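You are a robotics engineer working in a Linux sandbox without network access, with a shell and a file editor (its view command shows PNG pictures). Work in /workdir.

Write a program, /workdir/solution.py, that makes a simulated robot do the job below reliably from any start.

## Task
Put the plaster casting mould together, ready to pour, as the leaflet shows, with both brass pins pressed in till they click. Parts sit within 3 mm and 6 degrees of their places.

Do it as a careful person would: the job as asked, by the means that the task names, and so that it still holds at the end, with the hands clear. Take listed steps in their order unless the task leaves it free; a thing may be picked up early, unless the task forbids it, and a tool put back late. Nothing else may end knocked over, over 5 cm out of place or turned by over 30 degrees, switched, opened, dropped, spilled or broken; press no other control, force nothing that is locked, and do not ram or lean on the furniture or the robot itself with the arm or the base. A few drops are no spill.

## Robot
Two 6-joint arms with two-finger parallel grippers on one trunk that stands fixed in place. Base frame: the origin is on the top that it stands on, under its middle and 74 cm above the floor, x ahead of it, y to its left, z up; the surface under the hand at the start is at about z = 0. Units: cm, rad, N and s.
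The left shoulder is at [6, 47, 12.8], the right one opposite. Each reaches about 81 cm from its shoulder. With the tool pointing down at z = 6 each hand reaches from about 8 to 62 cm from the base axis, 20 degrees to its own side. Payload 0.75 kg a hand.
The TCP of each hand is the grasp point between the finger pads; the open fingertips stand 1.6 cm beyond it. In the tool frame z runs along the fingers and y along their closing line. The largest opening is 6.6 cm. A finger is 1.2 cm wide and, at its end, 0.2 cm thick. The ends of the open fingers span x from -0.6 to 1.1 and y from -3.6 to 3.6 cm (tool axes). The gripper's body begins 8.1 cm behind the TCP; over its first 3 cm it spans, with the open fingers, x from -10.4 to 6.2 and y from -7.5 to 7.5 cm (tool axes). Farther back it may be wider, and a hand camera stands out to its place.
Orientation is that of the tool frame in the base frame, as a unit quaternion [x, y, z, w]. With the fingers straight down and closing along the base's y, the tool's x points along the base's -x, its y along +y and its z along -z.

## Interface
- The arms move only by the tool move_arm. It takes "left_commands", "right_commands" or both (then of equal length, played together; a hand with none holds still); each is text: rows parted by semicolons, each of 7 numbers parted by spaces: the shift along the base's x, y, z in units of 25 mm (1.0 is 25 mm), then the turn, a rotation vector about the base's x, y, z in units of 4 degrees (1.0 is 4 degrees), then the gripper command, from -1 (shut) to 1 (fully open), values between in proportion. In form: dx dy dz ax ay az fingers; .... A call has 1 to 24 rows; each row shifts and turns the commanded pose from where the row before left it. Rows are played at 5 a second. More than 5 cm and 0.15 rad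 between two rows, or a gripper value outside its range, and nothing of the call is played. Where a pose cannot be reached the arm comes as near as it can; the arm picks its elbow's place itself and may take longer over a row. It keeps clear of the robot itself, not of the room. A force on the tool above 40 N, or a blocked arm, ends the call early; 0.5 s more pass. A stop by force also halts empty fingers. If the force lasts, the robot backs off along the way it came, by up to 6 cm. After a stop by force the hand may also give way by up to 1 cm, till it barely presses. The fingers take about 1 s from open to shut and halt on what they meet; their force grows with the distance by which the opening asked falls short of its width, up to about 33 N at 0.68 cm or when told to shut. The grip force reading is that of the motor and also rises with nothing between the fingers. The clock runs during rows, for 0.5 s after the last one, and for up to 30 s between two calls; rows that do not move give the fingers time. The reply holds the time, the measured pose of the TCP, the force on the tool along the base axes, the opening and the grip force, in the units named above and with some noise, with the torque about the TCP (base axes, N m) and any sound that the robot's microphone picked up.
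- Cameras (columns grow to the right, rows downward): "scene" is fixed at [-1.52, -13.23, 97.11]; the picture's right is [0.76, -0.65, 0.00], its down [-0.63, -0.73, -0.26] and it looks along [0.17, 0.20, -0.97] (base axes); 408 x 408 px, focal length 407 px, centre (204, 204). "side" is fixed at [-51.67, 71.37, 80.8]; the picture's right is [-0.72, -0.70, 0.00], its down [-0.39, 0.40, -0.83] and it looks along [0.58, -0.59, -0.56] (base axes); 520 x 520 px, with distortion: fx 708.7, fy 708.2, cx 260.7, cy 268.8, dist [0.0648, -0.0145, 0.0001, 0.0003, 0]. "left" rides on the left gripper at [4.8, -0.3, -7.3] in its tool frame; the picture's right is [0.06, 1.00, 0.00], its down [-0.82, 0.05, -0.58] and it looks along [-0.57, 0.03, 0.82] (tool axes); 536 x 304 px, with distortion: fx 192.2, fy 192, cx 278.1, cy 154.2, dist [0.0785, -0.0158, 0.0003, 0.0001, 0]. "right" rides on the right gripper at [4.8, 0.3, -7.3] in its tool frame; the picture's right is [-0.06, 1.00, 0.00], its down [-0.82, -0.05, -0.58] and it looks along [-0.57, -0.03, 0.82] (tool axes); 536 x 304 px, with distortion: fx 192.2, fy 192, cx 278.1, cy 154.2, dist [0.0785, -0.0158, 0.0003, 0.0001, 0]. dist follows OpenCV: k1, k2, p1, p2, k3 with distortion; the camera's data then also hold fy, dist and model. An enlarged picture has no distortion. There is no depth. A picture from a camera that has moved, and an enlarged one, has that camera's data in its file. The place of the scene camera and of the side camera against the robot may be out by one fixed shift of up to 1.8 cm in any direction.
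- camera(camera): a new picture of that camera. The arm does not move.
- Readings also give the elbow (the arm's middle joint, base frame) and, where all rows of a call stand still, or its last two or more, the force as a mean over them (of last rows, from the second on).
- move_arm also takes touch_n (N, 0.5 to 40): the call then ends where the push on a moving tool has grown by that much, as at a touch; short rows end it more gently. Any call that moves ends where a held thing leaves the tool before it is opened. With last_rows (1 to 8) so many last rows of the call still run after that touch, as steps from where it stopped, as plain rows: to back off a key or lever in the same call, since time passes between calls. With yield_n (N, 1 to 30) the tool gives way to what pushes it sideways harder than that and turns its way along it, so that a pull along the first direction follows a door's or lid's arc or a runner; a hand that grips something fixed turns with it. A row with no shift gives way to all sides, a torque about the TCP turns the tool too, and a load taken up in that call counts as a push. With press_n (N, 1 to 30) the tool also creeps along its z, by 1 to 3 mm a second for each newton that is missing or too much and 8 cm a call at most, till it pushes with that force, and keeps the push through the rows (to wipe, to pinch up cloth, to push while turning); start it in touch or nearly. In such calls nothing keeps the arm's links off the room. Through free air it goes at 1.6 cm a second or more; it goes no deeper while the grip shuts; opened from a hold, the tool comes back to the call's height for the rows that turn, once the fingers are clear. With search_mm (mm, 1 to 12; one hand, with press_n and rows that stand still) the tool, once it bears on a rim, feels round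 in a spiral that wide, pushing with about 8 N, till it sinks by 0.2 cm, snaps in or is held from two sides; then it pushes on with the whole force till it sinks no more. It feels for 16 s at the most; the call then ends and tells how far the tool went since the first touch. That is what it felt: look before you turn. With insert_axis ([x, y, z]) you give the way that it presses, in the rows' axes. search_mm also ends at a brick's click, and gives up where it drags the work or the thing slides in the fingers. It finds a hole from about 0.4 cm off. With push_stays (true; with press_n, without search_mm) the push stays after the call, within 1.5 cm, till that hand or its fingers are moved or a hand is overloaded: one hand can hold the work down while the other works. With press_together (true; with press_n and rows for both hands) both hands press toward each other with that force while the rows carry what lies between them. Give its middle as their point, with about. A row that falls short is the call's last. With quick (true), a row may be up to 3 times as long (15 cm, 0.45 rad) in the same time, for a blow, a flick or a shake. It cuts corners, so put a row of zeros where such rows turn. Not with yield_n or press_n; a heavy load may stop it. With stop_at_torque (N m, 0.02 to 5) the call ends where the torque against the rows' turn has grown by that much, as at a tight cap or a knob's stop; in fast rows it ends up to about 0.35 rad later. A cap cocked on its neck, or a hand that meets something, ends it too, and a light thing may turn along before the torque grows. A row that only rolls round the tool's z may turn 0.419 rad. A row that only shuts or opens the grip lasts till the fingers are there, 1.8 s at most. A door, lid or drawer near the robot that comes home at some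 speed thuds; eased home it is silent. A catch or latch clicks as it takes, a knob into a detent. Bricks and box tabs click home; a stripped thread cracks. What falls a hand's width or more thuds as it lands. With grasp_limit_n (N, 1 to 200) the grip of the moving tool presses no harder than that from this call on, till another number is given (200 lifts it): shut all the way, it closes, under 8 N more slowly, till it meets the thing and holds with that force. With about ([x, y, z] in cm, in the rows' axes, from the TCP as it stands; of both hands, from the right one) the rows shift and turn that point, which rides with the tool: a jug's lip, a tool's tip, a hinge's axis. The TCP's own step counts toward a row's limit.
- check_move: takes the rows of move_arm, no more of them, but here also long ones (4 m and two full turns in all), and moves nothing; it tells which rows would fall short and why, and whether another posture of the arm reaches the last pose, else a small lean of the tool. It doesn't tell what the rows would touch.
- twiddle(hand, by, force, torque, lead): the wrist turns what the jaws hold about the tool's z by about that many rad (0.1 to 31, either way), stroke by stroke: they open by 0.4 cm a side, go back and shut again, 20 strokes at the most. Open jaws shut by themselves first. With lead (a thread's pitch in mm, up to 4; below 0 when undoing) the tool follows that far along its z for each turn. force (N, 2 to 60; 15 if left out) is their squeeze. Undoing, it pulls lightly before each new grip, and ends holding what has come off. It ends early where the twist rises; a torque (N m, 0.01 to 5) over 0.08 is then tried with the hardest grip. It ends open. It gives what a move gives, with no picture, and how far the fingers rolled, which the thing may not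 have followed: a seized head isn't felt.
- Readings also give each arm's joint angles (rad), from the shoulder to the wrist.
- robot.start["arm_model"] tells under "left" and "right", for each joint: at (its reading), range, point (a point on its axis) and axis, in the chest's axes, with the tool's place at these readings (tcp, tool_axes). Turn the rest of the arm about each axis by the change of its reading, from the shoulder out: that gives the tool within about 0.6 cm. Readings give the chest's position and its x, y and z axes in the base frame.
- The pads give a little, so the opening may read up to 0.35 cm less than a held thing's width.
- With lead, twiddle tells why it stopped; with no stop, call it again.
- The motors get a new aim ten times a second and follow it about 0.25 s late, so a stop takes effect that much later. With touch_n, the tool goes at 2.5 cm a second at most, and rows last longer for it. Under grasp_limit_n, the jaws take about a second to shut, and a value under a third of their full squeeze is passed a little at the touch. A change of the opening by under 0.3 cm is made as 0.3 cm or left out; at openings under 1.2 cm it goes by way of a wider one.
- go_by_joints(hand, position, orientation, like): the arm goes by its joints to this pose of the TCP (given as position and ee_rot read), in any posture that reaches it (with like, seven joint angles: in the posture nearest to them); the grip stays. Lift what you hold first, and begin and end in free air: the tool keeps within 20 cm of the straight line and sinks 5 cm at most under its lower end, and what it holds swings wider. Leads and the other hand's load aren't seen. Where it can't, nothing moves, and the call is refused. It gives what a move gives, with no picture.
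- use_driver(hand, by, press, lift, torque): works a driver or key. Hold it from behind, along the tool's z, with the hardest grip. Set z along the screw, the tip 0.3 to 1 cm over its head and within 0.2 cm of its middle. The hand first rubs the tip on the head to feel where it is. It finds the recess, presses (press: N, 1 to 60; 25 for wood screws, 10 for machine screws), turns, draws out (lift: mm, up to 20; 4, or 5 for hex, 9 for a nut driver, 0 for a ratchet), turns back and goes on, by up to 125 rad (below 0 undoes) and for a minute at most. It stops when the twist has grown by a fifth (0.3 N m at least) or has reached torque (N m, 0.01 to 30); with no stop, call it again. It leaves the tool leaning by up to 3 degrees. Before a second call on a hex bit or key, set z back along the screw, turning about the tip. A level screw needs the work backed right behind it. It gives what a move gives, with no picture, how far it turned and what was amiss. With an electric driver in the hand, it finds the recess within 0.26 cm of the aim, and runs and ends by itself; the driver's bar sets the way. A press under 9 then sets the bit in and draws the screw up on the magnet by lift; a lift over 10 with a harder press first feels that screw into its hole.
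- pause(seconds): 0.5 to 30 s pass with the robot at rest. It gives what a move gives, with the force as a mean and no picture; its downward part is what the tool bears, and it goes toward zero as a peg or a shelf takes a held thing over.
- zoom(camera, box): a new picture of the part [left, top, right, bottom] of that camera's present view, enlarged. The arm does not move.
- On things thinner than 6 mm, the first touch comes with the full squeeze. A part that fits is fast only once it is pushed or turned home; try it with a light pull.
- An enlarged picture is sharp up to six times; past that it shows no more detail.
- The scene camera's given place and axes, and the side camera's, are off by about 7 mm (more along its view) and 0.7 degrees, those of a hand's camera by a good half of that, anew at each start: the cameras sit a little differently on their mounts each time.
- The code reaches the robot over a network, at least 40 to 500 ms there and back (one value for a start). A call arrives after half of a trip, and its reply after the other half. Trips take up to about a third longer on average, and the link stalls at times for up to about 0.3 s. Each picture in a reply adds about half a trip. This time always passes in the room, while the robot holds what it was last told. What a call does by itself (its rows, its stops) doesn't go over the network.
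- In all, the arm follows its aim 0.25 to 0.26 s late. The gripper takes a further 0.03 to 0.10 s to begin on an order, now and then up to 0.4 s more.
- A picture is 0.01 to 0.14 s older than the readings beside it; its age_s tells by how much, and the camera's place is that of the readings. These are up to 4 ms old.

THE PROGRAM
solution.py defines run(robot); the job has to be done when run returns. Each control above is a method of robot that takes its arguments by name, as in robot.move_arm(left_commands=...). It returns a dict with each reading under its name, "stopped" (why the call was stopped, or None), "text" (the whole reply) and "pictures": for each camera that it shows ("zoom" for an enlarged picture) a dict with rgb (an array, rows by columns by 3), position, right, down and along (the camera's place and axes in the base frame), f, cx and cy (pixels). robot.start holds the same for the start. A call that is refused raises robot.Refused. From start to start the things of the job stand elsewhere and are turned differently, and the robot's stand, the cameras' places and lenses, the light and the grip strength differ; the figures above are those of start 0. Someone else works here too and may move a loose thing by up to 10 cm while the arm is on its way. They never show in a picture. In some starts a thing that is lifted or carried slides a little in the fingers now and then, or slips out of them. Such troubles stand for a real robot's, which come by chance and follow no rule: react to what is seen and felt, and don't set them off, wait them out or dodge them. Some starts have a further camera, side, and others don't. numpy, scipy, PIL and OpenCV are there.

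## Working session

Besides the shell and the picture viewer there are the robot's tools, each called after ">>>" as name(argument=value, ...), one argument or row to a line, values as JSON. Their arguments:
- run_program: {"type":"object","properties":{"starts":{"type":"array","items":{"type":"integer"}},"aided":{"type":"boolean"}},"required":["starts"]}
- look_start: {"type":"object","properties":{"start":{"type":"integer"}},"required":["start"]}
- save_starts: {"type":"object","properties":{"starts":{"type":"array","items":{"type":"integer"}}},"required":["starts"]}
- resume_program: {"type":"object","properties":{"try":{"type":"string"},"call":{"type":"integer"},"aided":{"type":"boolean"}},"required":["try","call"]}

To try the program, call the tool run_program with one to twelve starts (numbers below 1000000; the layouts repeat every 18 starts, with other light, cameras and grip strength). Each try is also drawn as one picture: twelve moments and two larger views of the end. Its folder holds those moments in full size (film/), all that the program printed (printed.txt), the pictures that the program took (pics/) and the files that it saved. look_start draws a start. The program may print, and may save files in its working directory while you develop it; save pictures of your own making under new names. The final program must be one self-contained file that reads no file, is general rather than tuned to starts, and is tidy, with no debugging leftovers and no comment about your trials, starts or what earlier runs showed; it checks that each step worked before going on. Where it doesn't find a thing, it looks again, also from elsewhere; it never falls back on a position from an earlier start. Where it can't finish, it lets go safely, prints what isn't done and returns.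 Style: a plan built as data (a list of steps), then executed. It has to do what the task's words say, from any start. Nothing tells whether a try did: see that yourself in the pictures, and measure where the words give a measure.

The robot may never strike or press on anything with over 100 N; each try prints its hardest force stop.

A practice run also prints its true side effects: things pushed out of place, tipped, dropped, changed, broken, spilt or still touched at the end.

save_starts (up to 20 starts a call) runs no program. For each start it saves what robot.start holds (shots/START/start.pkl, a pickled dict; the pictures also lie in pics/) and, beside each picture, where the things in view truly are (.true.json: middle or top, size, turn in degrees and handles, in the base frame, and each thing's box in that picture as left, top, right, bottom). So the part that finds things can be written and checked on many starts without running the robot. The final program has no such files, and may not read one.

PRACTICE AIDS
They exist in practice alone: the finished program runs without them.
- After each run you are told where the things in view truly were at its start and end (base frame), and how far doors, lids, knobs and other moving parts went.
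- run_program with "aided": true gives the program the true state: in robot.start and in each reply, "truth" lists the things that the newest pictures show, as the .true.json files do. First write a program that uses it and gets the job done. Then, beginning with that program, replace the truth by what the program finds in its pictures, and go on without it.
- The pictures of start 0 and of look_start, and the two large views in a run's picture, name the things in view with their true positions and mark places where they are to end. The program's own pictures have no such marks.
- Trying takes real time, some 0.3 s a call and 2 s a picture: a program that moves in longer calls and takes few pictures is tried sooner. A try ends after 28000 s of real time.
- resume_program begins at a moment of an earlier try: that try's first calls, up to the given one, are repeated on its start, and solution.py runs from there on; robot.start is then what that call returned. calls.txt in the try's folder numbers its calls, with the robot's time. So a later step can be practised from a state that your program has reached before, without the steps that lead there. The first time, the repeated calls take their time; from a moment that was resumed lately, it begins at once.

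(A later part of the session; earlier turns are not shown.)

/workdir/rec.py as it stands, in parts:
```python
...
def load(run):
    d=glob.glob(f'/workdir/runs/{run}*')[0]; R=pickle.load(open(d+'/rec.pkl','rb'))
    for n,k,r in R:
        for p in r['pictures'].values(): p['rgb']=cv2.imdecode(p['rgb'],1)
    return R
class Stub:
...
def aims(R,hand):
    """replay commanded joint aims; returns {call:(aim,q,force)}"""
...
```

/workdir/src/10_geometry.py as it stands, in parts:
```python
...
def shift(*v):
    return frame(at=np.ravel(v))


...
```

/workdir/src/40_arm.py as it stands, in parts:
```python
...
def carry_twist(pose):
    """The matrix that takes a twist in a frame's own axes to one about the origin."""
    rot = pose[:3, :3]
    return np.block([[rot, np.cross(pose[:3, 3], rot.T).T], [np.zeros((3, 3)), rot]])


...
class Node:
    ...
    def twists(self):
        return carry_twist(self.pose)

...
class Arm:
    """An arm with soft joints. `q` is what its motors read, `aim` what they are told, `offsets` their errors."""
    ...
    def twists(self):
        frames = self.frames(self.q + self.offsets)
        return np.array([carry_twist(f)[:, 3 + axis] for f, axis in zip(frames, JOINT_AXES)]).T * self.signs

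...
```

```bash
cd /workdir && cat src/70_* devlog.py rec.py sh.py build.sh sub.py
```

```text
# ------------------------------------------------------------------ what the hands do

NUDGES = 0.12 * np.array([(0, 0, 0), (0, 0, 0), (1, 1, 0), (-1, -1, 0), (1, -1, 0), (-1, 1, 0)])


class Worker:
    def __init__(self, robot):
        self.world = World(robot)

    def space(self, arm, without=()):
        return Space(arm, Terrain(self.world.obstacles(without)))

    # -------------------------------------------------------------- getting about

    def park(self, arm):
        if np.abs(arm.q - PARKED).max() > 0.2:
            arm.follow(self.space(arm).route(PARKED))

    def travel(self, arm, pose):
        for other in self.world.arms:
            if other is not arm:
                self.park(other)
        arm.follow(self.space(arm).route(arm.readings_at(pose)))

    def get_ready(self):
        """Take both arms up and aside, and learn the play of their joints."""
        for arm in self.world.arms:
            arm.take_over()
            aside = np.r_[arm.q[0], PARKED[1:5], arm.q[5]]
            arm.follow([aside, PARKED])
            arm.feel_play()

    def calibrate(self, arm):
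        """Learn an arm's errors by looking at the foot from postures that differ."""
        world, postures = self.world, []
        for opening, distance in ((WIDEST, 28), (3.5, 24), (1.5, 22), (5.0, 20)):
            poses, costs = self.space(arm).viewpoints(world.foot.middle, distance)
            for q in postures:
                costs += 4 * np.exp(-np.linalg.norm((arm.readings_at(poses) - q) * (2, 2, 2, 1, 1, 0.7), axis=1))
            if not np.isfinite(costs.min()):
                continue
            self.travel(arm, poses[costs.argmin()])
            arm.set_jaws(opening)
            postures.append(arm.q)
            view = arm.camera.picture()
            world.observe_fingers(arm, view)
            if not world.observe(arm.camera, view, world.foot):
                raise Trouble(f"the {arm.name} hand does not see the foot")
            world.review(arm.camera, view)
        arm.calibrated = True

    # -------------------------------------------------------------- looking for things

    def hand_views(self):
        """Pictures from the hands, first of the places that the camera overhead cannot see."""
        world, scene = self.world, self.world.fixed[0]
        spots = moved(world.board.pose, grid(np.arange(-42, 43, 1.5), np.arange(-21, 22, 1.5), [1.5]))
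        spots = spots[world.obstacles()[map_cells(spots)] < 2]
        unseen = np.where(in_sight(scene.current(scene.lens), spots, world.screens(scene)), 0.05, 1.0)
        near = np.linalg.norm(spots[:, None] - spots, axis=2) < 9
        for _ in range(10):
            spot, options = spots[np.argmax(near @ unseen)], []
            for arm in [arm for arm in world.arms if arm.held is None]:
                poses, costs = self.space(arm).viewpoints(spot, 26)
                for pose in poses[costs < min(costs.min() + 1.5, 6)]:
                    lens = View(arm.camera.lens.rgb, pose @ arm.camera.local, arm.camera.lens.f, arm.camera.lens.centre)
                    seen = np.linalg.norm(spots - lens.eye, axis=1) < 36
                    seen[seen] = in_sight(lens, spots[seen], [(*thing.item, 0.5) for thing in world.things
                                                              if thing.kind is not BOARD])
                    options.append((unseen @ seen, arm, pose, seen))
            unseen[np.linalg.norm(spots - spot, axis=1) < 9] *= 0.5
            if options:
                _, arm, pose, seen = max(options, key=lambda option: option[0])
                unseen[seen] *= 0.03
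                self.travel(arm, pose)
                arm.set_jaws(WIDEST)
                yield arm.camera, arm.camera.picture()

    def survey(self):
        """Bring what is known of all things up to date with the fixed cameras."""
        world = self.world
        for arm in world.arms:
            self.park(arm)
        for camera in world.fixed:
            view = camera.mosaic()
            world.review(camera, view)
            for kind in world.missing():
                world.find(camera, view, kind)
            if camera is world.fixed[0] and camera.white is not None:
                world.map_cloth(camera, view)
            if not world.missing():
                break
        if {BOARD, FOOT} & set(world.missing()):
            raise Trouble("the foot on its board is not to be seen")

    def search(self, kinds):
        """Look with the hands for things that the fixed cameras do not show."""
        for camera, view in self.hand_views():
            self.world.review(camera, view)
            for kind in self.world.missing():
                self.world.find(camera, view, kind)
            if not set(kinds) & set(self.world.missing()):
                return

    # -------------------------------------------------------------- picking up

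    def confirm(self, arm, thing):
        """Look closely at a thing that is about to be taken."""
        world, view = self.world, arm.camera.picture()
        world.observe_fingers(arm, view)
        thing.may_have_moved(0.05, 0.02)
        if not world.observe(arm.camera, view, thing):
            world.forget(thing)
            world.find(arm.camera, view, thing.kind)
            raise Trouble(f"the {thing.kind.name} is not where it was thought to be")
        world.review(arm.camera, view, without=[thing])

    def pick(self, thing, transfer):
        """Take a part and lift it. Does nothing if a close look shows that the grasp has to be chosen anew."""
        arm, grasp, kind = transfer.arm, transfer.grasp, thing.kind
        thing.displace(transfer.variant)

        def cost():
            return self.space(arm, [thing]).rate_grasps(kind, [grasp], thing.pose)[0, 0]

        planned = cost()
        self.travel(arm, backed(thing.pose @ grasp.pose, STAND_OFF))
        arm.set_jaws(WIDEST)
        self.confirm(arm, thing)
        if cost() > planned + 1.5:
            self.world.rest(thing)
            return
        arm.set_jaws(grasp.opening)
        arm.settle(backed(thing.pose @ grasp.pose, 2.2), within=0.15)
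        if self.world.look([thing], [arm.camera]) == [False]:
            raise Trouble(f"the {kind.name} has gone from under the hand")
        arm.settle(backed(thing.pose @ grasp.pose, 1.2), within=0.08)
        arm.settle(thing.pose @ grasp.pose, within=0.08, tries=3)
        arm.set_jaws(0)
        if not -0.5 < arm.width - grasp.width < 0.35:
            arm.set_jaws(grasp.opening)
            raise Trouble(f"the fingers did not get the {kind.name}")
        arm.held, arm.grasp, thing.goal = thing, grasp, None
        thing.ride_on(arm)
        thing.loosen(spread((0.05, 0.2, 0.05), (0.06, 0.04, 0.06)), arm.pose @ shift(TIP))
        arm.glide(raised(arm.pose, LIFT), pace=0.3)
        self.check_hold(arm)

    def check_hold(self, arm, view=None):
        """See how the part lies in the fingers, and that it is still there."""
        thing, world = arm.held, self.world
        if abs(arm.width - arm.grasp.width + 0.1) < 0.45:
            view = view or arm.camera.picture()
            for slide, tilt in ((0.06, 0.025), (0.3, 0.12), (0.6, 0.3)):
                thing.loosen(spread((slide, slide / 4, slide), (tilt / 2, tilt, tilt / 3)), arm.pose @ shift(TIP))
                if world.observe(arm.camera, view, thing):
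                    return
        else:
            world.forget(thing)
            arm.held = None
        raise Trouble(f"the {thing.kind.name} has slipped in the {arm.name} hand")

    # -------------------------------------------------------------- putting down

    def lower(self, arm, depth, give):
        """Go straight down by `depth`, or till a click, or till the tool lags by `give`. Tells how far it went."""
        start, wanted, arm.clicked = arm.pose, arm.q, False
        for down in np.arange(0.25, depth + give + 0.25, 0.25):
            since, wanted = wanted, arm.readings_at(raised(start, -down))
            arm.follow([wanted], since=since)
            gone = moved(start, TIP)[2] - moved(arm.pose, TIP)[2]
            if gone >= depth or down - gone > give or arm.clicked:
                break
        return gone

    def sight(self, arm, goal, cameras):
        """Look at the held part and at what is to take it."""
        world, view = self.world, arm.camera.picture()
        self.check_hold(arm, view)
        if world.observe(arm.camera, view, goal.base) is False and goal.base.kind is FOOT:
            raise Trouble("the foot is not where it was thought to be")
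        for thing in world.things:
            if thing.parent is goal.base:
                world.observe(arm.camera, view, thing)
        world.look([arm.held, goal.base, *goal.bearers], cameras)

    def put(self, arm, goal):
        """Bring the held part over its place, lower it in, let go and draw back."""
        world, thing = self.world, arm.held
        kind, hold = thing.kind, Grasp(inverse(thing.local), arm.grasp.width, 0)
        costs = self.space(arm).rate_goal(kind, [hold], goal)[..., 0]
        if not np.isfinite(costs.min()):
            raise Trouble(f"the {kind.name} cannot be put there as it is held")
        drop, variant = best_index(costs)
        drop = goal.drops[drop]
        thing.displace(inverse(variants(kind)[variant]))

        def line_up(height, within, nudge=0):
            pose = shift(height * Z + nudge) @ goal.pose @ inverse(thing.local)
            arm.settle(pose, within, point=thing.local[:3, 3])

        self.travel(arm, raised(goal.pose, goal.rise) @ inverse(thing.local))
        goal.base.may_have_moved((0.03, 0.03, 0.003), (0.0005, 0.0005, 0.004))
        self.sight(arm, goal, world.fixed)
        for nudge in NUDGES:
            line_up(goal.entry + 0.8, 0.1)
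            self.sight(arm, goal, [])
            line_up(goal.entry + 0.3, 0.04, nudge)
            height = goal.entry + 0.3
            height -= self.lower(arm, height - drop + 0.6 * (drop == 0), give=0.6)
            if height < max(drop + 0.3, goal.entry - 0.8, 0.4):
                break
            arm.glide(raised(arm.pose, 1.0), pace=0.2)
        else:
            raise Trouble(f"the {kind.name} does not go in")
        self.let_go(arm, goal.base)
        thing.goal = goal
        self.inspect(arm, thing)

    def let_go(self, arm, base):
        thing, arm.held = arm.held, None
        arm.set_jaws(arm.grasp.opening)
        thing.ride_on(base)
        arm.glide(backed(arm.pose, 2), pace=0.2)
        arm.glide(backed(arm.pose, STAND_OFF - 2))

    def inspect(self, arm, thing):
        """See where a part has come to rest after the hand has left it."""
        world, goal = self.world, thing.goal
        arm.set_jaws(WIDEST if self.space(arm).rooms(arm.q, np.array(WIDEST))[0] > 0.5 else arm.width)
        view = arm.camera.picture()
        world.observe(arm.camera, view, goal.base)
        thing.may_have_moved((0.1, 0.1, 0.15), 0.03)
        if not world.refit(arm.camera, view, thing, [thing.pose, goal.pose, blend(thing.pose, goal.pose, 0.5)]):
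            raise Trouble(f"the {thing.kind.name} has not stayed where it was put")
        world.look([thing], world.fixed)

    def press(self, thing, give):
        """Push a part home from above with the shut fingertips. Tells whether it clicked."""
        world = self.world
        top = Z * thing.kind.shape.corners[:, 2].max()
        turns = np.array([turn(Z * heading) @ turn((roll, pitch, 0)) @ DOWN for heading, roll, pitch in
                          grid(np.arange(0, 360, 15), np.arange(-15, 16, 5), np.arange(-35, 36, 5)) * DEG])
        touches = TIP + np.outer(np.clip(-turns[:, 2, 0] * 4, -0.4, 0.4), X)
        tools = np.array([shift(moved(thing.pose, top)) @ tool @ shift(-touch) for tool, touch in zip(turns, touches)])
        travel = (thing.pose - thing.goal.pose)[2, 3]
        costs = np.array([self.space(arm, [thing]).rate([(raised(tools, up), 0.0) for up in (0, -travel, 1.5, 3.5)])
                          for arm in world.arms]) + 25 * (1 + turns[:, 2, 2])
        costs += 0.5 * np.array([[np.abs(arm.q - PARKED).max() < 0.2] for arm in world.arms])
        if not np.isfinite(costs.min()):
            raise Trouble(f"no hand can press on the {thing.kind.name}")
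        hand, k = best_index(costs)
        arm = world.arms[hand]

        def over(height):
            return shift(moved(thing.pose, top) + height * Z) @ turns[k] @ shift(-touches[k])

        self.travel(arm, over(3.5))
        world.look([thing.goal.base, thing], [arm.camera])
        arm.set_jaws(0)
        arm.settle(over(0.3), within=0.06, point=touches[k])
        self.lower(arm, travel + 0.9, give)
        arm.glide(over(1.0), pace=0.2)
        arm.glide(over(3.5))
        self.inspect(arm, thing)
        return arm.clicked


# ================================================================== practice logging (not in the final program)
import time as _time, pickle as _pickle, traceback as _tb, os as _os
np.set_printoptions(precision=2, suppress=True, linewidth=200)
_LOG = open("log.txt", "w"); _S = dict(n=0, t=0.0, img=0, depth=0, w=None, truth={}); _REC = []
def _log(*a):
    print(f"{_S['n']:4d} {_S['t']:6.1f} " + "  " * _S['depth'] + " ".join(str(x) for x in a), file=_LOG, flush=True)
def _short(a):
    if isinstance(a, Thing): return f"{a.kind.name}@{np.round(a.middle, 1)}"
    if isinstance(a, (Arm, Camera, Kind)) or type(a).__name__ == "Step": return a.name
    if isinstance(a, Transfer):
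        return f"T(cost {a.cost:.1f} {a.arm.name} lean {np.degrees(np.arccos(-a.grasp.pose[2, 2])):.0f} w{a.grasp.width} to {a.goal.base.kind.name}{np.round(a.goal.pose[:3, 3], 1)})"
    if isinstance(a, Goal): return f"G({a.base.kind.name}{np.round(a.pose[:3, 3], 2)})"
    if isinstance(a, np.ndarray) and a.shape == (4, 4): return f"P({np.round(a[:3, 3], 1)} z{np.round(a[:3, 2], 2)} x{np.round(a[:3, 0], 2)})"
    if isinstance(a, View): return "view"
    if isinstance(a, float): return f"{a:.2f}"
    if isinstance(a, (list, tuple)): return "[" + ",".join(_short(x) for x in a) + "]"
    return str(a)
def _trace(cls, name):
    f = getattr(cls, name)
    def g(self, *a, **k):
        _log(">", name, *map(_short, a)); _S['depth'] += 1
        try: r = f(self, *a, **k)
        except Trouble as e:
            if not getattr(e, "told", 0): _log("TROUBLE", e); e.told = 1; _S.setdefault("troubles", []).append(f"{_S['n']}:{e}")
            raise
        finally: _S['depth'] -= 1
        if r is not None: _log("<", name, _short(r))
        return r
    setattr(cls, name, g)
for _c, _ns in ((Worker, "park travel calibrate survey search pick put lower press inspect let_go recover set_down"), (Job, "do"), (World, "forget")):
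    for _n in _ns.split():
        if hasattr(_c, _n): _trace(_c, _n)
def _overlay(view, items, old, screens, text, name):
    c = np.vstack([moved(p, s.corners) for s, p in items]); px = view.project(c)
    lo, hi = np.clip(px.min(0), 0, view.size), np.clip(px.max(0), 0, view.size); m = 0.3 * (hi - lo).max() + 15
    k = 420 / min((hi - lo).max() + 2 * m, view.size.max()); v = view.cut(lo - m, hi + m, k)
    im = np.ascontiguousarray(v.rgb[..., ::-1]); im = np.clip(im * (190 / max(np.percentile(im, 97), 60)), 0, 255).astype(np.uint8)
    for it, col, r in ((old, (0, 0, 255), 8), (items, (0, 255, 0), 12)):
        for p in expected_edges(v, it, screens).pixels: cv2.circle(im, (int(p[0] * 16), int(p[1] * 16)), r, col, -1, cv2.LINE_AA, 4)
    cv2.putText(im, text, (3, 14), 0, 0.45, (0, 255, 255), 1, cv2.LINE_AA)
    _S['img'] += 1; cv2.imwrite(f"o{_S['img']:04d}_{name}.jpg", im, [cv2.IMWRITE_JPEG_QUALITY, 88])
_align, _observe, _ofing, _adopt, _identify = World.align, World.observe, World.observe_fingers, World.adopt, identify
def _al(self, camera, view, node, items, screens, detail):
    r = _align(self, camera, view, node, items, screens, detail); _S['al'] = (r, items, screens, view.pose); return r
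def _ob(self, camera, view, thing, *a, **k):
    _S['al'] = None; r = _observe(self, camera, view, thing, *a, **k)
    if _S['al'] and _S['al'][0][0] is not None:
        (motion, news), items, screens, view.pose = _S['al']; q, seen = quality(view, thing.kind, motion @ items[0][1], screens)
        text = f"{camera.name} {thing.kind.name} {r} q{q:.2f} seen{seen:.2f} d{news[2] @ np.linalg.solve(news[1], news[2]):.0f}"
        if seen > 0.15 and (thing.kind is not BOARD or not camera.parent):
            _overlay(view, [(s, motion @ p) for s, p in items], items, screens, f"{_S['img'] + 1} c{_S['n']} " + text, thing.kind.name)
        _log(f"o{_S['img']}", text, "mm", np.round(news[2][:3] * 10, 1), "deg", np.round(np.degrees(news[2][3:]), 1), "sd", np.round(np.sqrt(np.diag(news[3]))[:3] * 10, 1))
    return r
def _of(self, arm, view):
    _ofing(self, arm, view); (motion, news), items, screens, view.pose = _S['al']; new = [(s, motion @ p) for s, p in items]
    text = f"fingers {agreement(view, new)[0]:.2f} w{arm.width:.2f}"; _overlay(view, new, items, screens, f"{_S['img'] + 1} " + text, "fingers")
    _log(f"o{_S['img']}", text, np.round(news[2][:3] * 10, 1), "offsets", np.round(arm.offsets * 1000))
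def _ad(self, *a):
    t = _adopt(self, *a); _log("adopt", _short(t), f"tilt {np.degrees(np.arccos(t.pose[2, 2])):.0f}"); return t
def identify(views, kind, spot, *a):
    r = _identify(views, kind, spot, *a); _log("identify", kind.name, np.round(spot, 1), f"{r[0]:.2f}"); return r
World.align, World.observe, World.observe_fingers, World.adopt = _al, _ob, _of, _ad
_settle, _follow, _set_jaws, _init = Arm.settle, Arm.follow, Arm.set_jaws, World.__init__
def _se(self, pose, within=0.05, point=TIP, **k):
    n = _S['n']; _settle(self, pose, within, point, **k)
    _log(f"settle {_S['n'] - n} calls miss mm", np.round(10 * (moved(self.pose, point) - moved(pose, point)), 1), f"{np.degrees(gap(pose, self.pose)[1]):.1f}deg")
def _fo(self, corners, pace=1.0, since=None):
    _follow(self, corners, pace, since)
    if since is not None: _log("step miss mm", np.round(10 * (moved(self.pose, TIP) - moved(self.pose_at(corners[-1]), TIP)), 1), f"tip z {moved(self.pose, TIP)[2]:.2f} F {_S['F'][self.name]} w {self.width}", "CLICK" * self.clicked)
def _sj(self, opening, **k):
    _set_jaws(self, opening, **k); _log(f"jaws {opening:.2f} -> {self.width}")
def _in(self, robot): _init(self, robot); _S['w'] = self
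Arm.settle, Arm.follow, Arm.set_jaws, World.__init__ = _se, _fo, _sj, _in
class _Tap:
    def __init__(s, robot): s.r, s.start, s.Refused = robot, robot.start, robot.Refused; s.keep("start", {}, robot.start)
    def keep(s, name, k, r):
        r = dict(r); r["pictures"] = {c: {**p, "rgb": cv2.imencode(".png", p["rgb"])[1]} for c, p in r.get("pictures", {}).items()}; _REC.append((name, k, r))
    def __getattr__(s, name):
        def call(**k):
            r = getattr(s.r, name)(**k); _S['n'] += 1; _S['t'] = r.get("time", _S['t']); s.keep(name, k, r)
            if "left_ft_force" in r: _S['F'] = {h: np.round(r.get(h + "_mean force", r[h + "_ft_force"]), 0) for h in ("left", "right")}
            odd = [l for l in r["text"].splitlines() if name not in ("camera", "zoom") and not l.startswith(("time", "left", "right", "chest", "stops so far", "truth"))]
            if odd: _log("TEXT", " | ".join(odd)[:300])
            return r
        return call
_run = run
def run(robot):
    t0 = _time.process_time()
    try: _run(_Tap(robot))
    except Exception: _log(_tb.format_exc()); print(_tb.format_exc()[-700:])
    finally:
        _pickle.dump(_REC, open("rec.pkl", "wb")); w = _S['w']
        for t in w.things: _log("END", _short(t), np.round(t.local[:3, 3], 2) if t.parent else "")
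        print(f"calls {_S['n']} t {_S['t']:.0f} cpu {_time.process_time() - t0:.0f}", _S.get("troubles", [])[:8])
from dev import *
def load(run):
    d=glob.glob(f'/workdir/runs/{run}*')[0]; R=pickle.load(open(d+'/rec.pkl','rb'))
    for n,k,r in R:
        for p in r['pictures'].values(): p['rgb']=cv2.imdecode(p['rgb'],1)
    return R
class Stub:
    def __init__(s,R): s.start=R[0][2]
def aims(R,hand):
    """replay commanded joint aims; returns {call:(aim,q,force)}"""
    a=Arm(Stub(R),hand); out={}; P=None
    for i,(n,k,r) in enumerate(R):
        if n=='go_by_joints' and k['hand']==hand: P=frame(Rotation.from_quat(k['orientation']).as_matrix(),k['position'])
        elif n=='move_arm' and hand+'_commands' in k:
            for row in k[hand+'_commands'].split(';'):
                v=np.array(row.split(),float); P=shift(v[:3]*2.5)@turn(v[3:6]*4*DEG,P[:3,3])@P
        else: continue
        a.read(r); out[i]=(a.solve(P),a.q.copy(),np.array(r.get(hand+'_mean force',r[hand+'_ft_force'])),P,a.pose)
    return out
if __name__=='__main__':
    R=load(sys.argv[1]); A=aims(R,sys.argv[2]); last=None
    for i,(aim,q,F,P,M) in A.items():
        if last is not None and int(sys.argv[3])<=i<=int(sys.argv[4]):
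            print(i,'daim',np.round((aim-last[0])*1e3).astype(int),'dq',np.round((q-last[1])*1e3).astype(int),'lag',np.round((aim-q)*1e3).astype(int),'F',np.round(F).astype(int),'dcmd',np.round((P-last[2])[:3,3]*10,1),'dpos',np.round((M-last[3])[:3,3]*10,1))
        last=(aim,q,P,M)
import sys,glob,cv2
from dev import sheet
d=glob.glob(f'/workdir/runs/{sys.argv[1]}*')[0]
ims=[]
for a in sys.argv[2:]:
    lo,hi=(a.split('-')+[a])[:2]
    for k in range(int(lo),int(hi)+1): ims+= [cv2.imread(f) for f in glob.glob(f'{d}/o{k:04d}_*')]
sheet(ims,'/workdir/w/m0.png',min(4,len(ims)),400)
#!/bin/sh
# sh build.sh [final]
cd /workdir
if [ "$1" = final ]; then cat src/*.py > solution.py; else cat src/*.py devlog.py > solution.py; fi
python3 -c "import ast;ast.parse(open('solution.py').read())" && wc -l solution.py
def sub(f,a,b,n=1):
    f='/workdir/'+f if '/' in f or f.endswith('.py') else [x for x in __import__('glob').glob('/workdir/src/*.py') if f in x][0]
    s=open(f).read(); assert a in s,(f,a); open(f,'w').write(s.replace(a,b) if n==0 else s.replace(a,b,n))
def between(f,a,b,new):
    f=[x for x in __import__('glob').glob('/workdir/src/*.py') if f in x][0]
    s=open(f).read(); i=s.index(a); j=s.index(b,i) if b else len(s); open(f,'w').write(s[:i]+new+s[j:])
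```

View /workdir/start0/pics/000_scene.png

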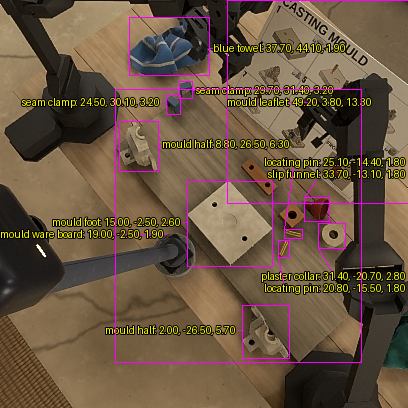

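```bash
cd /workdir && python3 rec.py 013 right 40 130 | cut -c1-190
```

```text
41 daim [ -202   889 -1056   434   798  1701] dq [ -192   876 -1027   431   783  1691] lag [ -6  -2 -31   7   8   6] F [-7 -9 -2] dcmd [ 70.8 111.7 -25. ] dpos [ 65.4 111.1 -27.9]
42 daim [0 0 0 0 0 0] dq [-1  3 -6  0  0 -1] lag [ -5  -5 -25   7   8   6] F [-4 -5 -1] dcmd [0. 0. 0.] dpos [0.9 0.6 0. ]
44 daim [  129   -26   -34  -228   -40 -2228] dq [  121     0   -38  -228   -32 -2213] lag [  3 -31 -22   7   0  -8] F [-1 -1 -4] dcmd [-22.   13.3  -3.2] dpos [-17.8  11.4 -14.7]
45 daim [   63    -6   -18  -116   -20 -1154] dq [   60   -10   -16  -108   -25 -1158] lag [  6 -28 -23  -1   5  -4] F [-1 -1 -3] dcmd [-7.8  6.9 -1.1] dpos [-7.5  7.6  0.2]
46 daim [0 0 0 0 0 0] dq [ 0  1 -4 -2  3  1] lag [  5 -29 -19   0   2  -6] F [ 1  3 -2] dcmd [0. 0. 0.] dpos [0.2 0.1 0.5]
48 daim [  54 -291  474  -32 -421 2278] dq [  55 -287  455  -37 -413 2268] lag [  4 -33   1   5  -5   4] F [4 9 2] dcmd [-28.1 -12.2  -2.4] dpos [-27.2 -10.4   1.2]
49 daim [  57 -306  481  -34 -443 2394] dq [  55 -313  484  -25 -446 2391] lag [  6 -26  -2  -4  -3   7] F [3 6 0] dcmd [-25.5 -38.4  -7.8] dpos [-26.5 -38.3  -4. ]
50 daim [  5 -26  40  -3 -37 201] dq [  5 -28  42  -5 -40 199] lag [  5 -23  -4  -2   0   8] F [3 5 0] dcmd [-2.  -4.4 -1.2] dpos [-1.9 -4.6 -0.5]
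51 daim [0 0 0 0 0 0] dq [ 3 -1  1 -7  0  9] lag [  2 -22  -5   5   0  -1] F [2 4 0] dcmd [0. 0. 0.] dpos [-0.4 -0.3 -0.3]
53 daim [-365 -209  548  362 -118 -305] dq [-362 -227  542  367 -112 -310] lag [-1 -5  1  0 -6  5] F [0 1 3] dcmd [  23.1 -139.3  -77.1] dpos [  20.7 -138.4  -66.8]
54 daim [0 0 0 0 0 0] dq [-1  1  2 -3 -6  3] lag [ 0 -6  0  4  0  2] F [1 1 1] dcmd [0. 0. 0.] dpos [ 1.2 -0.5 -1. ]
56 daim [0 0 0 0 0 0] dq [ 1  0  1  3  3 -1] lag [ 0 -6 -1  0 -2  2] F [0 1 2] dcmd [0. 0. 0.] dpos [-1.   0.  -0.1]
57 daim [  60   79   33   46 -115  -28] dq [  53   70   39   46 -121  -31] lag [ 7  3 -7  1  3  5] F [1 0 3] dcmd [ -9.8   8.9 -28.9] dpos [ -7.6   7.2 -27.9]
59 daim [ 12  44 -24  16 -26 -11] dq [ 13  47 -11  15 -21  -5] lag [  7  -1 -20   1  -2  -2] F [-2 -4  1] dcmd [ 3.5 10.2 -5.8] dpos [ -0.6   5.3 -10.1]
60 daim [  2 -21  28   5 -10  -8] dq [  2  -8  13   8 -14 -15] lag [  7 -14  -4  -1   2   5] F [ 3  4 -1] dcmd [-4.2 -5.9 -0.7] dpos [-0.9 -1.2 -0.5]
61 daim [ 17  53   3  30 -38 -20] dq [ 15  28   3  30 -34 -15] lag [ 9 12 -4 -1 -2  0] F [ 0 -6 14] dcmd [ -3.1   3.1 -15.2] dpos [-1.8  4.5 -7.4]
62 daim [ 2 12  0  0 -4 -5] dq [ 0  1 -2 -2  2  0] lag [11 22 -2  1 -8 -5] F [ -1 -10  22] dcmd [-0.6 -0.4 -3.6] dpos [ 0.1  0.1 -0.1]
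63 daim [ 2 10  2  2 -6 -5] dq [-1  1  0  3 -1 -6] lag [ 14  32  -1  -1 -13  -4] F [ -2 -16  31] dcmd [-0.7 -0.6 -3.5] dpos [ 0.1  0.1 -0.2]
64 daim [0 0 0 0 0 0] dq [ -5   3   0   3 -16   0] lag [19 28  0 -4  3 -4] F [  0 -12  26] dcmd [0. 0. 0.] dpos [ 4.1  1.  -0.8]
65 daim [   0 -122  -73 -114  136  149] dq [  16  -80  -51 -120  133  148] lag [  3 -14 -21   3   6  -3] F [ 0 -1 -5] dcmd [ 3.3  6.6 49.4] dpos [-6.7 -1.5 30.4]
67 daim [ -159   158  -151   367   397 -2543] dq [ -164   148  -154   360   403 -2536] lag [  8  -3 -18  10   0 -10] F [-3 -4  0] dcmd [-9.  28.2 37.2] dpos [-7.3 28.9 41.1]
68 daim [  134   611  -689   323   265 -1954] dq [  138   613  -701   323   261 -1964] lag [ 4 -4 -6 10  5  0] F [2 1 2] dcmd [ 14.9 169.1  -6. ] dpos [ 17.7 173.4  -5.3]
69 daim [0 0 0 0 0 0] dq [0 0 0 0 0 0] lag [ 4 -5 -6 10  5  0] F [1 0 2] dcmd [0. 0. 0.] dpos [ 0.   0.  -0.2]
73 daim [  4  14  15  23 -14 -26] dq [  4  13  15  22 -13 -26] lag [ 5 -3 -6 11  5  0] F [1 1 2] dcmd [-2.4  1.8 -8.2] dpos [-2.2  1.4 -7.8]
74 daim [  3   0 -19   0  -4   8] dq [  2   5 -10   1  -1   6] lag [  6  -9 -16  11   2   2] F [-4 -6  1] dcmd [1.5 4.5 4.3] dpos [ 0.3  2.2 -0.2]
75 daim [  1 -19  25  -1  -3  -9] dq [  0   0  15   4  -3 -11] lag [  7 -28  -5   6   2   3] F [ 4  5 -2] dcmd [-3.  -4.1  2.6] dpos [-1.5 -2.  -3.2]
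76 daim [  1  -5 -24  -9   0  13] dq [  1   1 -15  -8   3  16] lag [  6 -34 -14   5  -1   0] F [-1 -1 -4] dcmd [2.6 3.7 7.2] dpos [0.9 1.7 2.5]
77 daim [  0  -6  26   7  -3 -15] dq [ 0 -6  8  0  0 -8] lag [  6 -34   3  12  -4  -7] F [ 5  6 -3] dcmd [-2.5 -3.6 -2.9] dpos [-0.9 -1.5  0.7]
78 daim [ 0  0  0  3 -3 -1] dq [ 1 -1  2  5 -6 -6] lag [  5 -33   1  10   0  -2] F [ 4  6 -3] dcmd [0.5 0.7 0.2] dpos [ 0.3  1.1 -0. ]
80 daim [-11  16  11  -1 -11   8] dq [  0   0  14   0 -11   2] lag [ -5 -17  -2  10   0   4] F [ 2  4 -1] dcmd [  4.9  -2.4 -11.6] dpos [-0.5 -1.5 -4.7]
81 daim [  0   0 -21  -6  -4   0] dq [-1 -1 -5 -1 -5  2] lag [ -5 -17 -17   6   2   1] F [-2 -3 -1] dcmd [3.2 3.8 3.8] dpos [1.8 1.4 0.7]
82 daim [10  1 19  0  3 -9] dq [ 0  0  5 -2 -2 -6] lag [  5 -16  -2   8   6  -1] F [ 3  3 -1] dcmd [-7.7 -3.1 -4.8] dpos [-0.5 -0.9 -1.4]
83 daim [  1   1 -20   6   3  10] dq [ 0  0 -1  1  2  1] lag [  6 -15 -22  13   8   8] F [ 0 -2 -1] dcmd [2.  4.2 5.7] dpos [-0.1  0.   0.2]
84 daim [ 1  1 -2  1  2  3] dq [ 1  0 -8  2  6  7] lag [  5 -15 -16  13   4   4] F [-2 -4 -1] dcmd [-0.3  0.4  0.6] dpos [-0.3  1.2  2.8]
85 daim [ -1   0  23   0  -6 -10] dq [ 0  0 11  2 -3 -9] lag [  4 -14  -3  10   1   2] F [2 3 0] dcmd [-2.  -4.  -6.7] dpos [-1.2 -1.5 -2.7]
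86 daim [-10   0 -22  -7  -1  11] dq [ -1   0 -11  -8   1  10] lag [ -5 -14 -15  11  -1   3] F [-3 -4  0] dcmd [7.9 2.7 4.2] dpos [1.9 1.  1.6]
87 daim [  0   5   1   5  -2 -11] dq [ 0  1 -1  2  0 -3] lag [ -4 -10 -13  14  -3  -5] F [-3 -4  1] dcmd [ 0.1  0.6 -1.9] dpos [0.2 0.4 0.2]
88 daim [ 0  5  1  1 -2 -5] dq [ 1  3  1  1 -2 -4] lag [ -5  -8 -13  14  -3  -7] F [-3 -5  1] dcmd [ 0.1  0.1 -2.6] dpos [-0.2  0.2 -1.8]
89 daim [ 0  5  0  1 -2 -5] dq [-1  5  0  1  1 -5] lag [ -4  -9 -13  13  -6  -7] F [-3 -4  1] dcmd [ 0.1  0.1 -2.6] dpos [ 0.4 -0.2 -2.2]
90 daim [ 0  5  0  1 -2 -5] dq [ 0  4 -2  5  0 -4] lag [ -4  -7 -10   9  -8  -8] F [-4 -6  4] dcmd [ 0.1  0.1 -2.6] dpos [ 0.3  0.8 -0.6]
91 daim [ 0  5  0  1 -2 -5] dq [ 0  1  0  2  1 -2] lag [ -3  -4  -9   9 -11 -12] F [-4 -8  6] dcmd [ 0.1  0.1 -2.6] dpos [ 0.1  0.  -0.1]
92 daim [  0 -34  -2  -8   8  27] dq [ 0 -1 -3 -2 -3 13] lag [ -3 -36  -8   3   0   3] F [ 1  3 -4] dcmd [-0.2 -0.5 16.5] dpos [0.7 0.8 0.8]
93 daim [ 10 -23  29  -6   3  11] dq [  0 -22  21  -4   2   4] lag [  7 -37  -1   1   2   9] F [ 4  6 -3] dcmd [-9.  -5.   3.2] dpos [-2.7 -4.   5. ]
94 daim [  1  -1 -27  -2   2   6] dq [ 2 -5 -8 -5  0 11] lag [  6 -33 -20   4   3   5] F [ 1  0 -4] dcmd [2.6 4.9 7.1] dpos [0.3 1.3 3.7]
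95 daim [  0  18  -2   7   1 -11] dq [ 1 -1  0  1  0 -6] lag [  5 -14 -21  11   5  -1] F [-3 -4  0] dcmd [ 0.1  0.6 -7.1] dpos [-0.5  0.3  0.5]
96 daim [-10   5  -1   2   2   7] dq [ 0  2 -5  4  2 -1] lag [ -5 -10 -17   9   4   7] F [-4 -5  1] dcmd [ 5.2 -0.9 -1.6] dpos [0.6 1.1 1.2]
97 daim [-1  3 21 -6  0  2] dq [ 0  0  9 -4 -2  3] lag [-6 -7 -6  8  6  6] F [1 1 1] dcmd [-2.2 -4.8 -7.7] dpos [-0.9 -2.1 -3.2]
98 daim [ -1   3 -23   6   1  -7] dq [ -1   2 -11   0   0   3] lag [ -6  -7 -18  14   7  -4] F [-4 -6  1] dcmd [3.3 4.8 5.4] dpos [2.  1.8 1.5]
99 daim [ 0  1 22  3  1 -4] dq [-1  1 11  7  0 -8] lag [-5 -7 -6 10  8  0] F [1 2 2] dcmd [-3.3 -4.1 -5.4] dpos [-1.1 -1.4 -2.1]
101 daim [ 10   2   4 -11 -15  -1] dq [ 0  2  4 -5 -9 -5] lag [ 5 -7 -6  4  1  4] F [1 0 2] dcmd [-3.8  0.6 -5.2] dpos [ 0.4 -0.4 -3.6]
102 daim [  3 -17   0  -4  -9  11] dq [ 2  0  0 -5 -7 11] lag [  6 -24  -6   5  -1   4] F [ 1  1 -1] dcmd [-0.1  1.3  6.4] dpos [-0.4  0.4 -1.6]
103 daim [  1  -3   0   5  -2 -12] dq [ 1  1 -2 -1 -3  1] lag [  5 -28  -3  12   0  -9] F [ 3  4 -2] dcmd [0.1 1.  2. ] dpos [ 0.3  0.7 -0.4]
104 daim [ 0 -4  2  2  1 -7] dq [  0  -2   4   6  -3 -13] lag [  5 -31  -5   8   4  -3] F [ 3  3 -3] dcmd [-0.3 -0.2  1.8] dpos [-0.2  0.3  0.4]
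105 daim [  0  -2 -19  -7   5  12] dq [ 0 -1 -5 -2  4  2] lag [  4 -32 -19   3   4   7] F [ 0 -1 -4] dcmd [2.  2.2 5.3] dpos [-0.   0.3  1.6]
106 daim [-1 -2 21 -1  0  4] dq [ 0 -3  9  0  0  1] lag [  4 -31  -8   2   4  10] F [ 5  6 -4] dcmd [-2.2 -4.1 -4.7] dpos [-1.  -1.8 -1. ]
107 daim [  0  15 -24  -1   0   3] dq [  0   0 -10  -3   0   8] lag [  4 -16 -22   4   4   4] F [-2 -4 -1] dcmd [ 3.   4.1 -1.5] dpos [1.1 1.6 2.1]
108 daim [  0   5   1   5  -3 -11] dq [ 0 -1 -1  0 -4  1] lag [  4 -10 -21   9   4  -8] F [-3 -5  0] dcmd [ 0.3  0.7 -2.1] dpos [ 0.6  0.5 -0. ]
109 daim [ 0  5  1  1 -2 -5] dq [  0   0   0   0  -2 -11] lag [  4  -6 -20   9   4  -3] F [-2 -4  1] dcmd [ 0.1  0.1 -2.6] dpos [ 0.2  0.3 -0.2]
110 daim [ 0  5  1  1 -2 -5] dq [ 1  5 -1  0 -2 -3] lag [  3  -5 -18  10   4  -5] F [-2 -5  1] dcmd [ 0.1  0.1 -2.6] dpos [ 0.   0.3 -2.4]
111 daim [ 0  5  0  1 -2 -5] dq [ 1  4  1  1 -2 -7] lag [  2  -5 -19  10   5  -4] F [-2 -4  2] dcmd [ 0.1  0.1 -2.6] dpos [-0.2  0.2 -2.2]
112 daim [ 0  5  0  1 -2 -5] dq [ 0  2 -1  6  0 -4] lag [  3  -2 -18   5   3  -4] F [-3 -5  4] dcmd [ 0.1  0.1 -2.6] dpos [0.3 0.8 0.1]
113 daim [  0 -34  -3  -8   9  28] dq [  0  -3  -7 -12   5  17] lag [  3 -33 -13   9   7   6] F [ 2  2 -4] dcmd [-0.2 -0.6 16.5] dpos [ 0.2 -0.5  1.7]
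114 daim [-10 -17  28   8   8  12] dq [  0 -15  15   5  10  12] lag [ -7 -34   0  11   5   6] F [ 4  7 -4] dcmd [ 0.8 -6.3  2.9] dpos [-2.6 -3.1  5.2]
115 daim [ -1  -2 -22  -5  -3   0] dq [-3 -5 -1 -3  0  3] lag [ -5 -31 -21   9   2   3] F [-1  0 -4] dcmd [3.6 3.8 5.3] dpos [ 1.9 -0.3  2.2]
116 daim [11 17 -3  5 -2 -9] dq [ 0  2 -5  4 -1 -3] lag [  6 -16 -20  10   2  -3] F [-2 -4  0] dcmd [-5.1  2.4 -6.7] dpos [0.7 1.6 0.8]
117 daim [ 2  1 19 -6  0  0] dq [ 2 -1  5  1 -1 -5] lag [  6 -13  -5   3   3   2] F [2 2 0] dcmd [-3.6 -4.2 -6.5] dpos [-1.7 -0.5 -0.7]
119 daim [-11   7   5   5 -15   0] dq [  0   1   4   0 -13  -2] lag [-5 -7 -5  8  1  3] F [1 1 2] dcmd [ 6.5  0.  -5.3] dpos [ 0.9  0.7 -2.7]
120 daim [ 0  4  1  0 -7  7] dq [ 0  3  0 -1 -7  7] lag [-5 -6 -4  8  1  4] F [0 1 2] dcmd [ 0.6  0.4 -3.1] dpos [ 1.   0.6 -2.4]
121 daim [  1   1   1   0   0 -12] dq [ 0  6  2  1  0 -8] lag [ -4 -11  -4   8   1  -1] F [-1 -1  2] dcmd [-0.4 -0.2 -0.7] dpos [-0.4 -0.5 -3.2]
122 daim [  0 -19  -1   0   0   8] dq [0 0 0 0 0 5] lag [ -4 -30  -5   8   1   2] F [ 3  4 -2] dcmd [0.2 0.6 9.2] dpos [ 0.1  0.  -0. ]
123 daim [ 1 -5  0  0  0 -9] dq [ 0 -1  1  0 -2 -5] lag [ -3 -34  -6   8   3  -1] F [ 3  5 -3] dcmd [-0.2  0.2  2.5] dpos [ 0.2 -0.  -0.2]
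124 daim [ 10  -4 -19   0   4   8] dq [  1 -10  -2   1   2  -2] lag [  6 -29 -23   7   5   8] F [ 0  0 -4] dcmd [-2.8  4.4  7.3] dpos [-0.2  0.9  5.5]
125 daim [ 0 19 18 -5  1  4] dq [ 1  1  5  0 -1  4] lag [  4 -10  -9   2   6   8] F [2 2 0] dcmd [ -2.6  -4.7 -14.7] dpos [-1.  -0.9 -1.6]
126 daim [  0   5   1   5  -3 -11] dq [0 0 1 0 0 0] lag [  4  -5 -10   7   3  -3] F [1 0 2] dcmd [ 0.3  0.7 -2.1] dpos [-0.2 -0.1 -0.4]
127 daim [ 0  5  1  1 -2 -5] dq [ 0  4  0  0 -1 -3] lag [ 5 -5 -9  9  3 -6] F [1 0 2] dcmd [ 0.1  0.1 -2.5] dpos [ 0.3 -0.  -2.2]
128 daim [ 0  5  1  1 -2 -5] dq [ 0  6  1  0  0 -5] lag [ 4 -6 -9 10  1 -6] F [ 0 -1  2] dcmd [ 0.1  0.1 -2.5] dpos [-0.4 -0.3 -3.2]
129 daim [ 0  5  1  1 -2 -5] dq [ 0  2  1  4  1 -9] lag [ 4 -3 -9  6 -2 -3] F [-1 -2  4] dcmd [ 0.1  0.1 -2.5] dpos [-0.3  0.2 -0.4]
130 daim [ 0  5  0  1 -2 -5] dq [ 1  3  0  1 -1 -4] lag [ 3 -2 -9  7 -2 -4] F [ 0 -3  4] dcmd [ 0.1  0.1 -2.5] dpos [-0.6  0.2 -1.7]
```

```bash
cd /workdir && cat > t15.py <<'E'
from rec import *
R=load('013'); 
for hand in ('right','left'):
    A=aims(R,hand); a=Arm(Stub(R),hand); rows=[]
    for i,(aim,q,F,P,M) in A.items():
        r=R[i][2]; a.q=q; T=a.twists()
        keys=[k for k in r if k.startswith(hand)]
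        tq=np.array(r.get(hand+'_mean torque',r[hand+'_torque']))
        Fi=np.array(r[hand+'_ft_force'])
        w=np.r_[Fi, np.cross(M[:3,3],Fi)+100*tq]
        rows.append(np.r_[aim-q, -T.T@w/100, i])
    rows=np.array(rows); print(keys)
    if hand=='right': rows=rows[rows[:,12]>72]
    for j in range(6):
        p=np.polyfit(rows[:,j],rows[:,6+j],1); print(hand,j,np.round(p,2),'res',np.round(np.std(rows[:,6+j]-np.polyval(p,rows[:,j])),3),'sd',np.round(rows[:,6+j].std(),3))
    if hand=='right':
        A2={i:v for i,v in A.items() if 56<=i<=64}
        for i,(aim,q,F,P,M) in A2.items():
            r=R[i][2]; a.q=q; T=a.twists(); Fi=np.array(r[hand+'_ft_force']); w=np.r_[Fi, np.cross(M[:3,3],Fi)+100*np.array(r[hand+'_torque'])]
            print(i,np.round((aim-q)*1e3),np.round(-T.T@w/100,2))
print(R[63][2]['text'])
E
python3 t15.py
```

```text
['right_position', 'right_ee_rot', 'right_ft_force', 'right_mean force', 'right_torque', 'right_gripper_width', 'right_grip_force', 'right_joint angles', 'right_elbow', "right joints allow a turn about the tool's z of"]
right 0 [54.85 -0.03] res 0.838 sd 0.878
right 1 [93.73  1.44] res 0.524 sd 1.189
right 2 [103.01   0.82] res 0.486 sd 0.969
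right 3 [-3.08  0.14] res 0.453 sd 0.453
right 4 [70.37 -0.14] res 0.879 sd 0.915
right 5 [ 7.78 -0.01] res 0.041 sd 0.057
56 [-0. -6. -1.  0. -2.  2.] [ 0.31  0.41  1.12 -0.16  0.44 -0.01]
57 [ 7.  3. -7.  1.  3.  5.] [ 0.4   0.76  0.97 -0.03  0.21  0.02]
59 [  7.  -1. -20.   1.  -2.  -2.] [-0.18 -0.13 -1.59  0.27 -0.83 -0.02]
60 [  7. -14.  -4.  -1.   2.   5.] [ 0.57  0.02  1.62 -0.14  0.88 -0.03]
61 [ 9. 12. -4. -1. -2.  0.] [ 0.7   4.2   1.84 -0.14 -0.59 -0.03]
62 [11. 22. -2.  1. -8. -5.] [ 0.71  5.77  2.27 -0.18 -0.94 -0.01]
63 [ 14.  32.  -1.  -1. -13.  -4.] [ 1.37  7.86  1.95 -0.1  -1.71 -0.15]
64 [19. 28. -0. -4.  3. -4.] [ 1.23  6.31  2.83 -0.17 -0.71  0.05]
['left_position', 'left_ee_rot', 'left_ft_force', 'left_mean force', 'left_torque', 'left_gripper_width', 'left_grip_force', 'left_joint angles', 'left_elbow', "left joints allow a turn about the tool's z of"]
left 0 [73.79 -0.01] res 0.368 sd 0.471
left 1 [24.6   0.28] res 0.471 sd 0.523
left 2 [95.91  0.57] res 0.99 sd 1.222
left 3 [ 8.41 -0.01] res 0.105 sd 0.11
left 4 [31.31 -0.06] res 0.813 sd 0.82
left 5 [ 6.14 -0.  ] res 0.047 sd 0.059
time: 136.6
left_position: [37.93, 62.55, 27.01]
left_ee_rot: [-0.001, 1.0, 0.0, 0.013]
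left_ft_force: [-0.3, -0.5, -0.3]
left_mean force: [0.73, 0.19, 0.5]
left_torque: [-0.03, 0.01, -0.01]
left_gripper_width: 5.0
left_grip_force: 0.0
left_joint angles: [-0.459, -0.021, 0.0, 1.456, 0.01, 1.684, -0.457]
left_elbow: [10.8, 49.42, 42.9]
right_position: [16.12, -17.69, 3.37]
right_ee_rot: [0.736, 0.638, 0.057, -0.22]
right_ft_force: [-1.5, -16.4, 31.3]
right_mean force: [-1.63, -16.29, 30.66]
right_torque: [-0.26, -0.09, -0.15]
right_gripper_width: 2.04
right_grip_force: 0.0
right_joint angles: [0.988, -0.035, 0.0, 2.416, 0.7, 0.641, 2.155]
right_elbow: [8.7, -42.89, 43.01]
right joints allow a turn about the tool's z of: [0.873, -5.236]
chest position: [0.0, -0.01, 12.79]
chest axes: [[1.0, 0.0, 0.0002], [0.0, 1.0, -0.0002], [-0.0002, 0.0002, 1.0]]
```

```bash
cd /workdir && cat > t15.py <<'E'
from rec import *
R=load('013'); hand='right'
A=aims(R,hand); a=Arm(Stub(R),hand)
for lo,hi in ((72,184),(54,64)):
    M_,y=[],[]
    for i,(aim,q,F,P,M) in A.items():
        if not lo<=i<=hi: continue
        r=R[i][2]; a.q=q; T=carry_twist(shift(-M[:3,3]))@a.twists(); T[:3]/=100
        G=-np.linalg.inv(T.T); w=np.r_[F,r[hand+'_torque']]; W=np.array([1,1,1,10,10,10])
        M_.append(W[:,None]*np.c_[G*(aim-q),G]); y.append(W*w)
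    M_,y=np.vstack(M_),np.concatenate(y)
    x=np.linalg.lstsq(M_,y,rcond=None)[0]; print(np.round(x,2), np.round((y-M_@x).reshape(-1,6).std(0),2), np.round(y.reshape(-1,6).std(0),2))
    k=np.tile([1,1,1,0,0,0],len(y)//6)>0
    x=np.linalg.lstsq(M_[k],y[k],rcond=1e-4)[0]; print(np.round(x,2), np.round((y-M_@x).reshape(-1,6).std(0),2))
E
python3 t15.py
```

```text
[18.85 18.84 14.57  0.67  4.1   5.08 -0.01  0.24  0.02  0.08 -0.06 -0.01] [2.02 3.1  2.28 0.59 1.12 1.77] [2.44 3.68 2.72 0.66 0.65 0.77]
[ 35.33  96.47  67.58 -12.15  -7.21  -6.41   0.88  -6.45  -7.45   4.3    1.62  -7.81] [1.16 1.61 1.02 2.2  4.7  7.88]
[ 156.36  122.16   33.37 -103.57   70.72   35.33   -0.55    1.77    1.2    -0.     -0.23   -0.03] [1.39 1.99 4.72 3.52 3.25 2.8 ] [ 1.52  6.48 11.62  0.9   0.67  0.63]
[ 144.08  162.81   79.99 -374.28  141.51   30.24   33.95  -21.38  -21.35  -36.14   -9.72  -43.49] [ 1.12  1.58  1.32 26.08 20.82  5.62]
```

```bash
cd /workdir && cat > t15.py <<'E'
from rec import *
R=load('013'); hand='right'
A=aims(R,hand); a=Arm(Stub(R),hand)
L,y,Tq=[],[],[]
for i,(aim,q,F,P,M) in A.items():
    if not 72<=i<=184: continue
    r=R[i][2]; a.q=q; T=carry_twist(shift(-M[:3,3]))@a.twists(); T[:3]/=100
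    L.append(np.r_[(aim-q)*1000,1]); y.append(np.r_[F,r[hand+'_torque']]); Tq.append(-T.T@y[-1])
L,y,Tq=map(np.array,(L,y,Tq))
np.set_printoptions(precision=3,suppress=True,linewidth=200)
x=np.linalg.lstsq(L,y,rcond=None)[0]; print(x.T,(y-L@x).std(0),y.std(0))
x=np.linalg.lstsq(L,Tq,rcond=None)[0]; print(x.T*1000,(Tq-L@x).std(0),Tq.std(0))
print(T); print(a.q)
print(-np.linalg.inv(T.T))
E
python3 t15.py
```

```text
[[ 0.131 -0.091  0.244 -0.048  0.165  0.017  0.839]
 [ 0.039 -0.163  0.36  -0.039  0.303  0.045  0.236]
 [-0.007  0.204  0.048 -0.102 -0.145 -0.043  4.79 ]
 [-0.001 -0.002 -0.001  0.001 -0.002  0.007 -0.071]
 [ 0.001 -0.     0.001 -0.005 -0.    -0.005  0.038]
 [ 0.004  0.002  0.002  0.009 -0.003  0.003 -0.006]] [0.914 1.173 0.557 0.046 0.06  0.065] [2.442 3.684 2.716 0.066 0.065 0.077]
[[  57.493  -30.137   81.127  -28.697   52.862    0.139  396.716]
 [  -0.536   87.297   38.779  -46.011  -53.808   -9.681 2194.67 ]
 [  22.185    2.765  115.92   -33.76    48.256    9.929 1226.174]
 [  -4.032   -7.58   -53.604   28.785  -19.363    2.77  -756.622]
 [  18.017  -53.1     65.683   -3.745   73.973   11.808 -386.111]
 [  -0.035   -0.61    -0.767    6.699   -2.223    9.174  -76.482]] [0.315 0.255 0.33  0.143 0.219 0.035] [0.829 1.162 0.917 0.428 0.898 0.057]
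[[-0.498 -0.028 -0.138  0.018 -0.124 -0.   ]
 [ 0.106 -0.041 -0.207  0.124 -0.113  0.   ]
 [ 0.    -0.473 -0.241  0.15   0.108  0.   ]
 [ 0.    -0.833 -0.833  0.442  0.091 -0.779]
 [ 0.     0.554  0.554  0.665  0.634  0.526]
 [ 1.     0.     0.    -0.602  0.768 -0.342]]
[ 0.984  0.665  1.551  1.292  1.358 -2.241]
[[ 1.765 -1.481  2.915  1.276 -1.75  -1.013]
 [-1.175 -2.225  4.38  -0.204  0.308 -2.384]
 [ 0.     2.014  0.208  0.461 -0.612 -2.186]
 [ 0.08  -0.06  -0.321 -0.669 -0.048  1.306]
 [ 0.121 -0.415  0.167 -0.564 -0.659 -0.132]
 [ 0.003 -0.502  0.989  0.657 -0.904 -0.253]]
```

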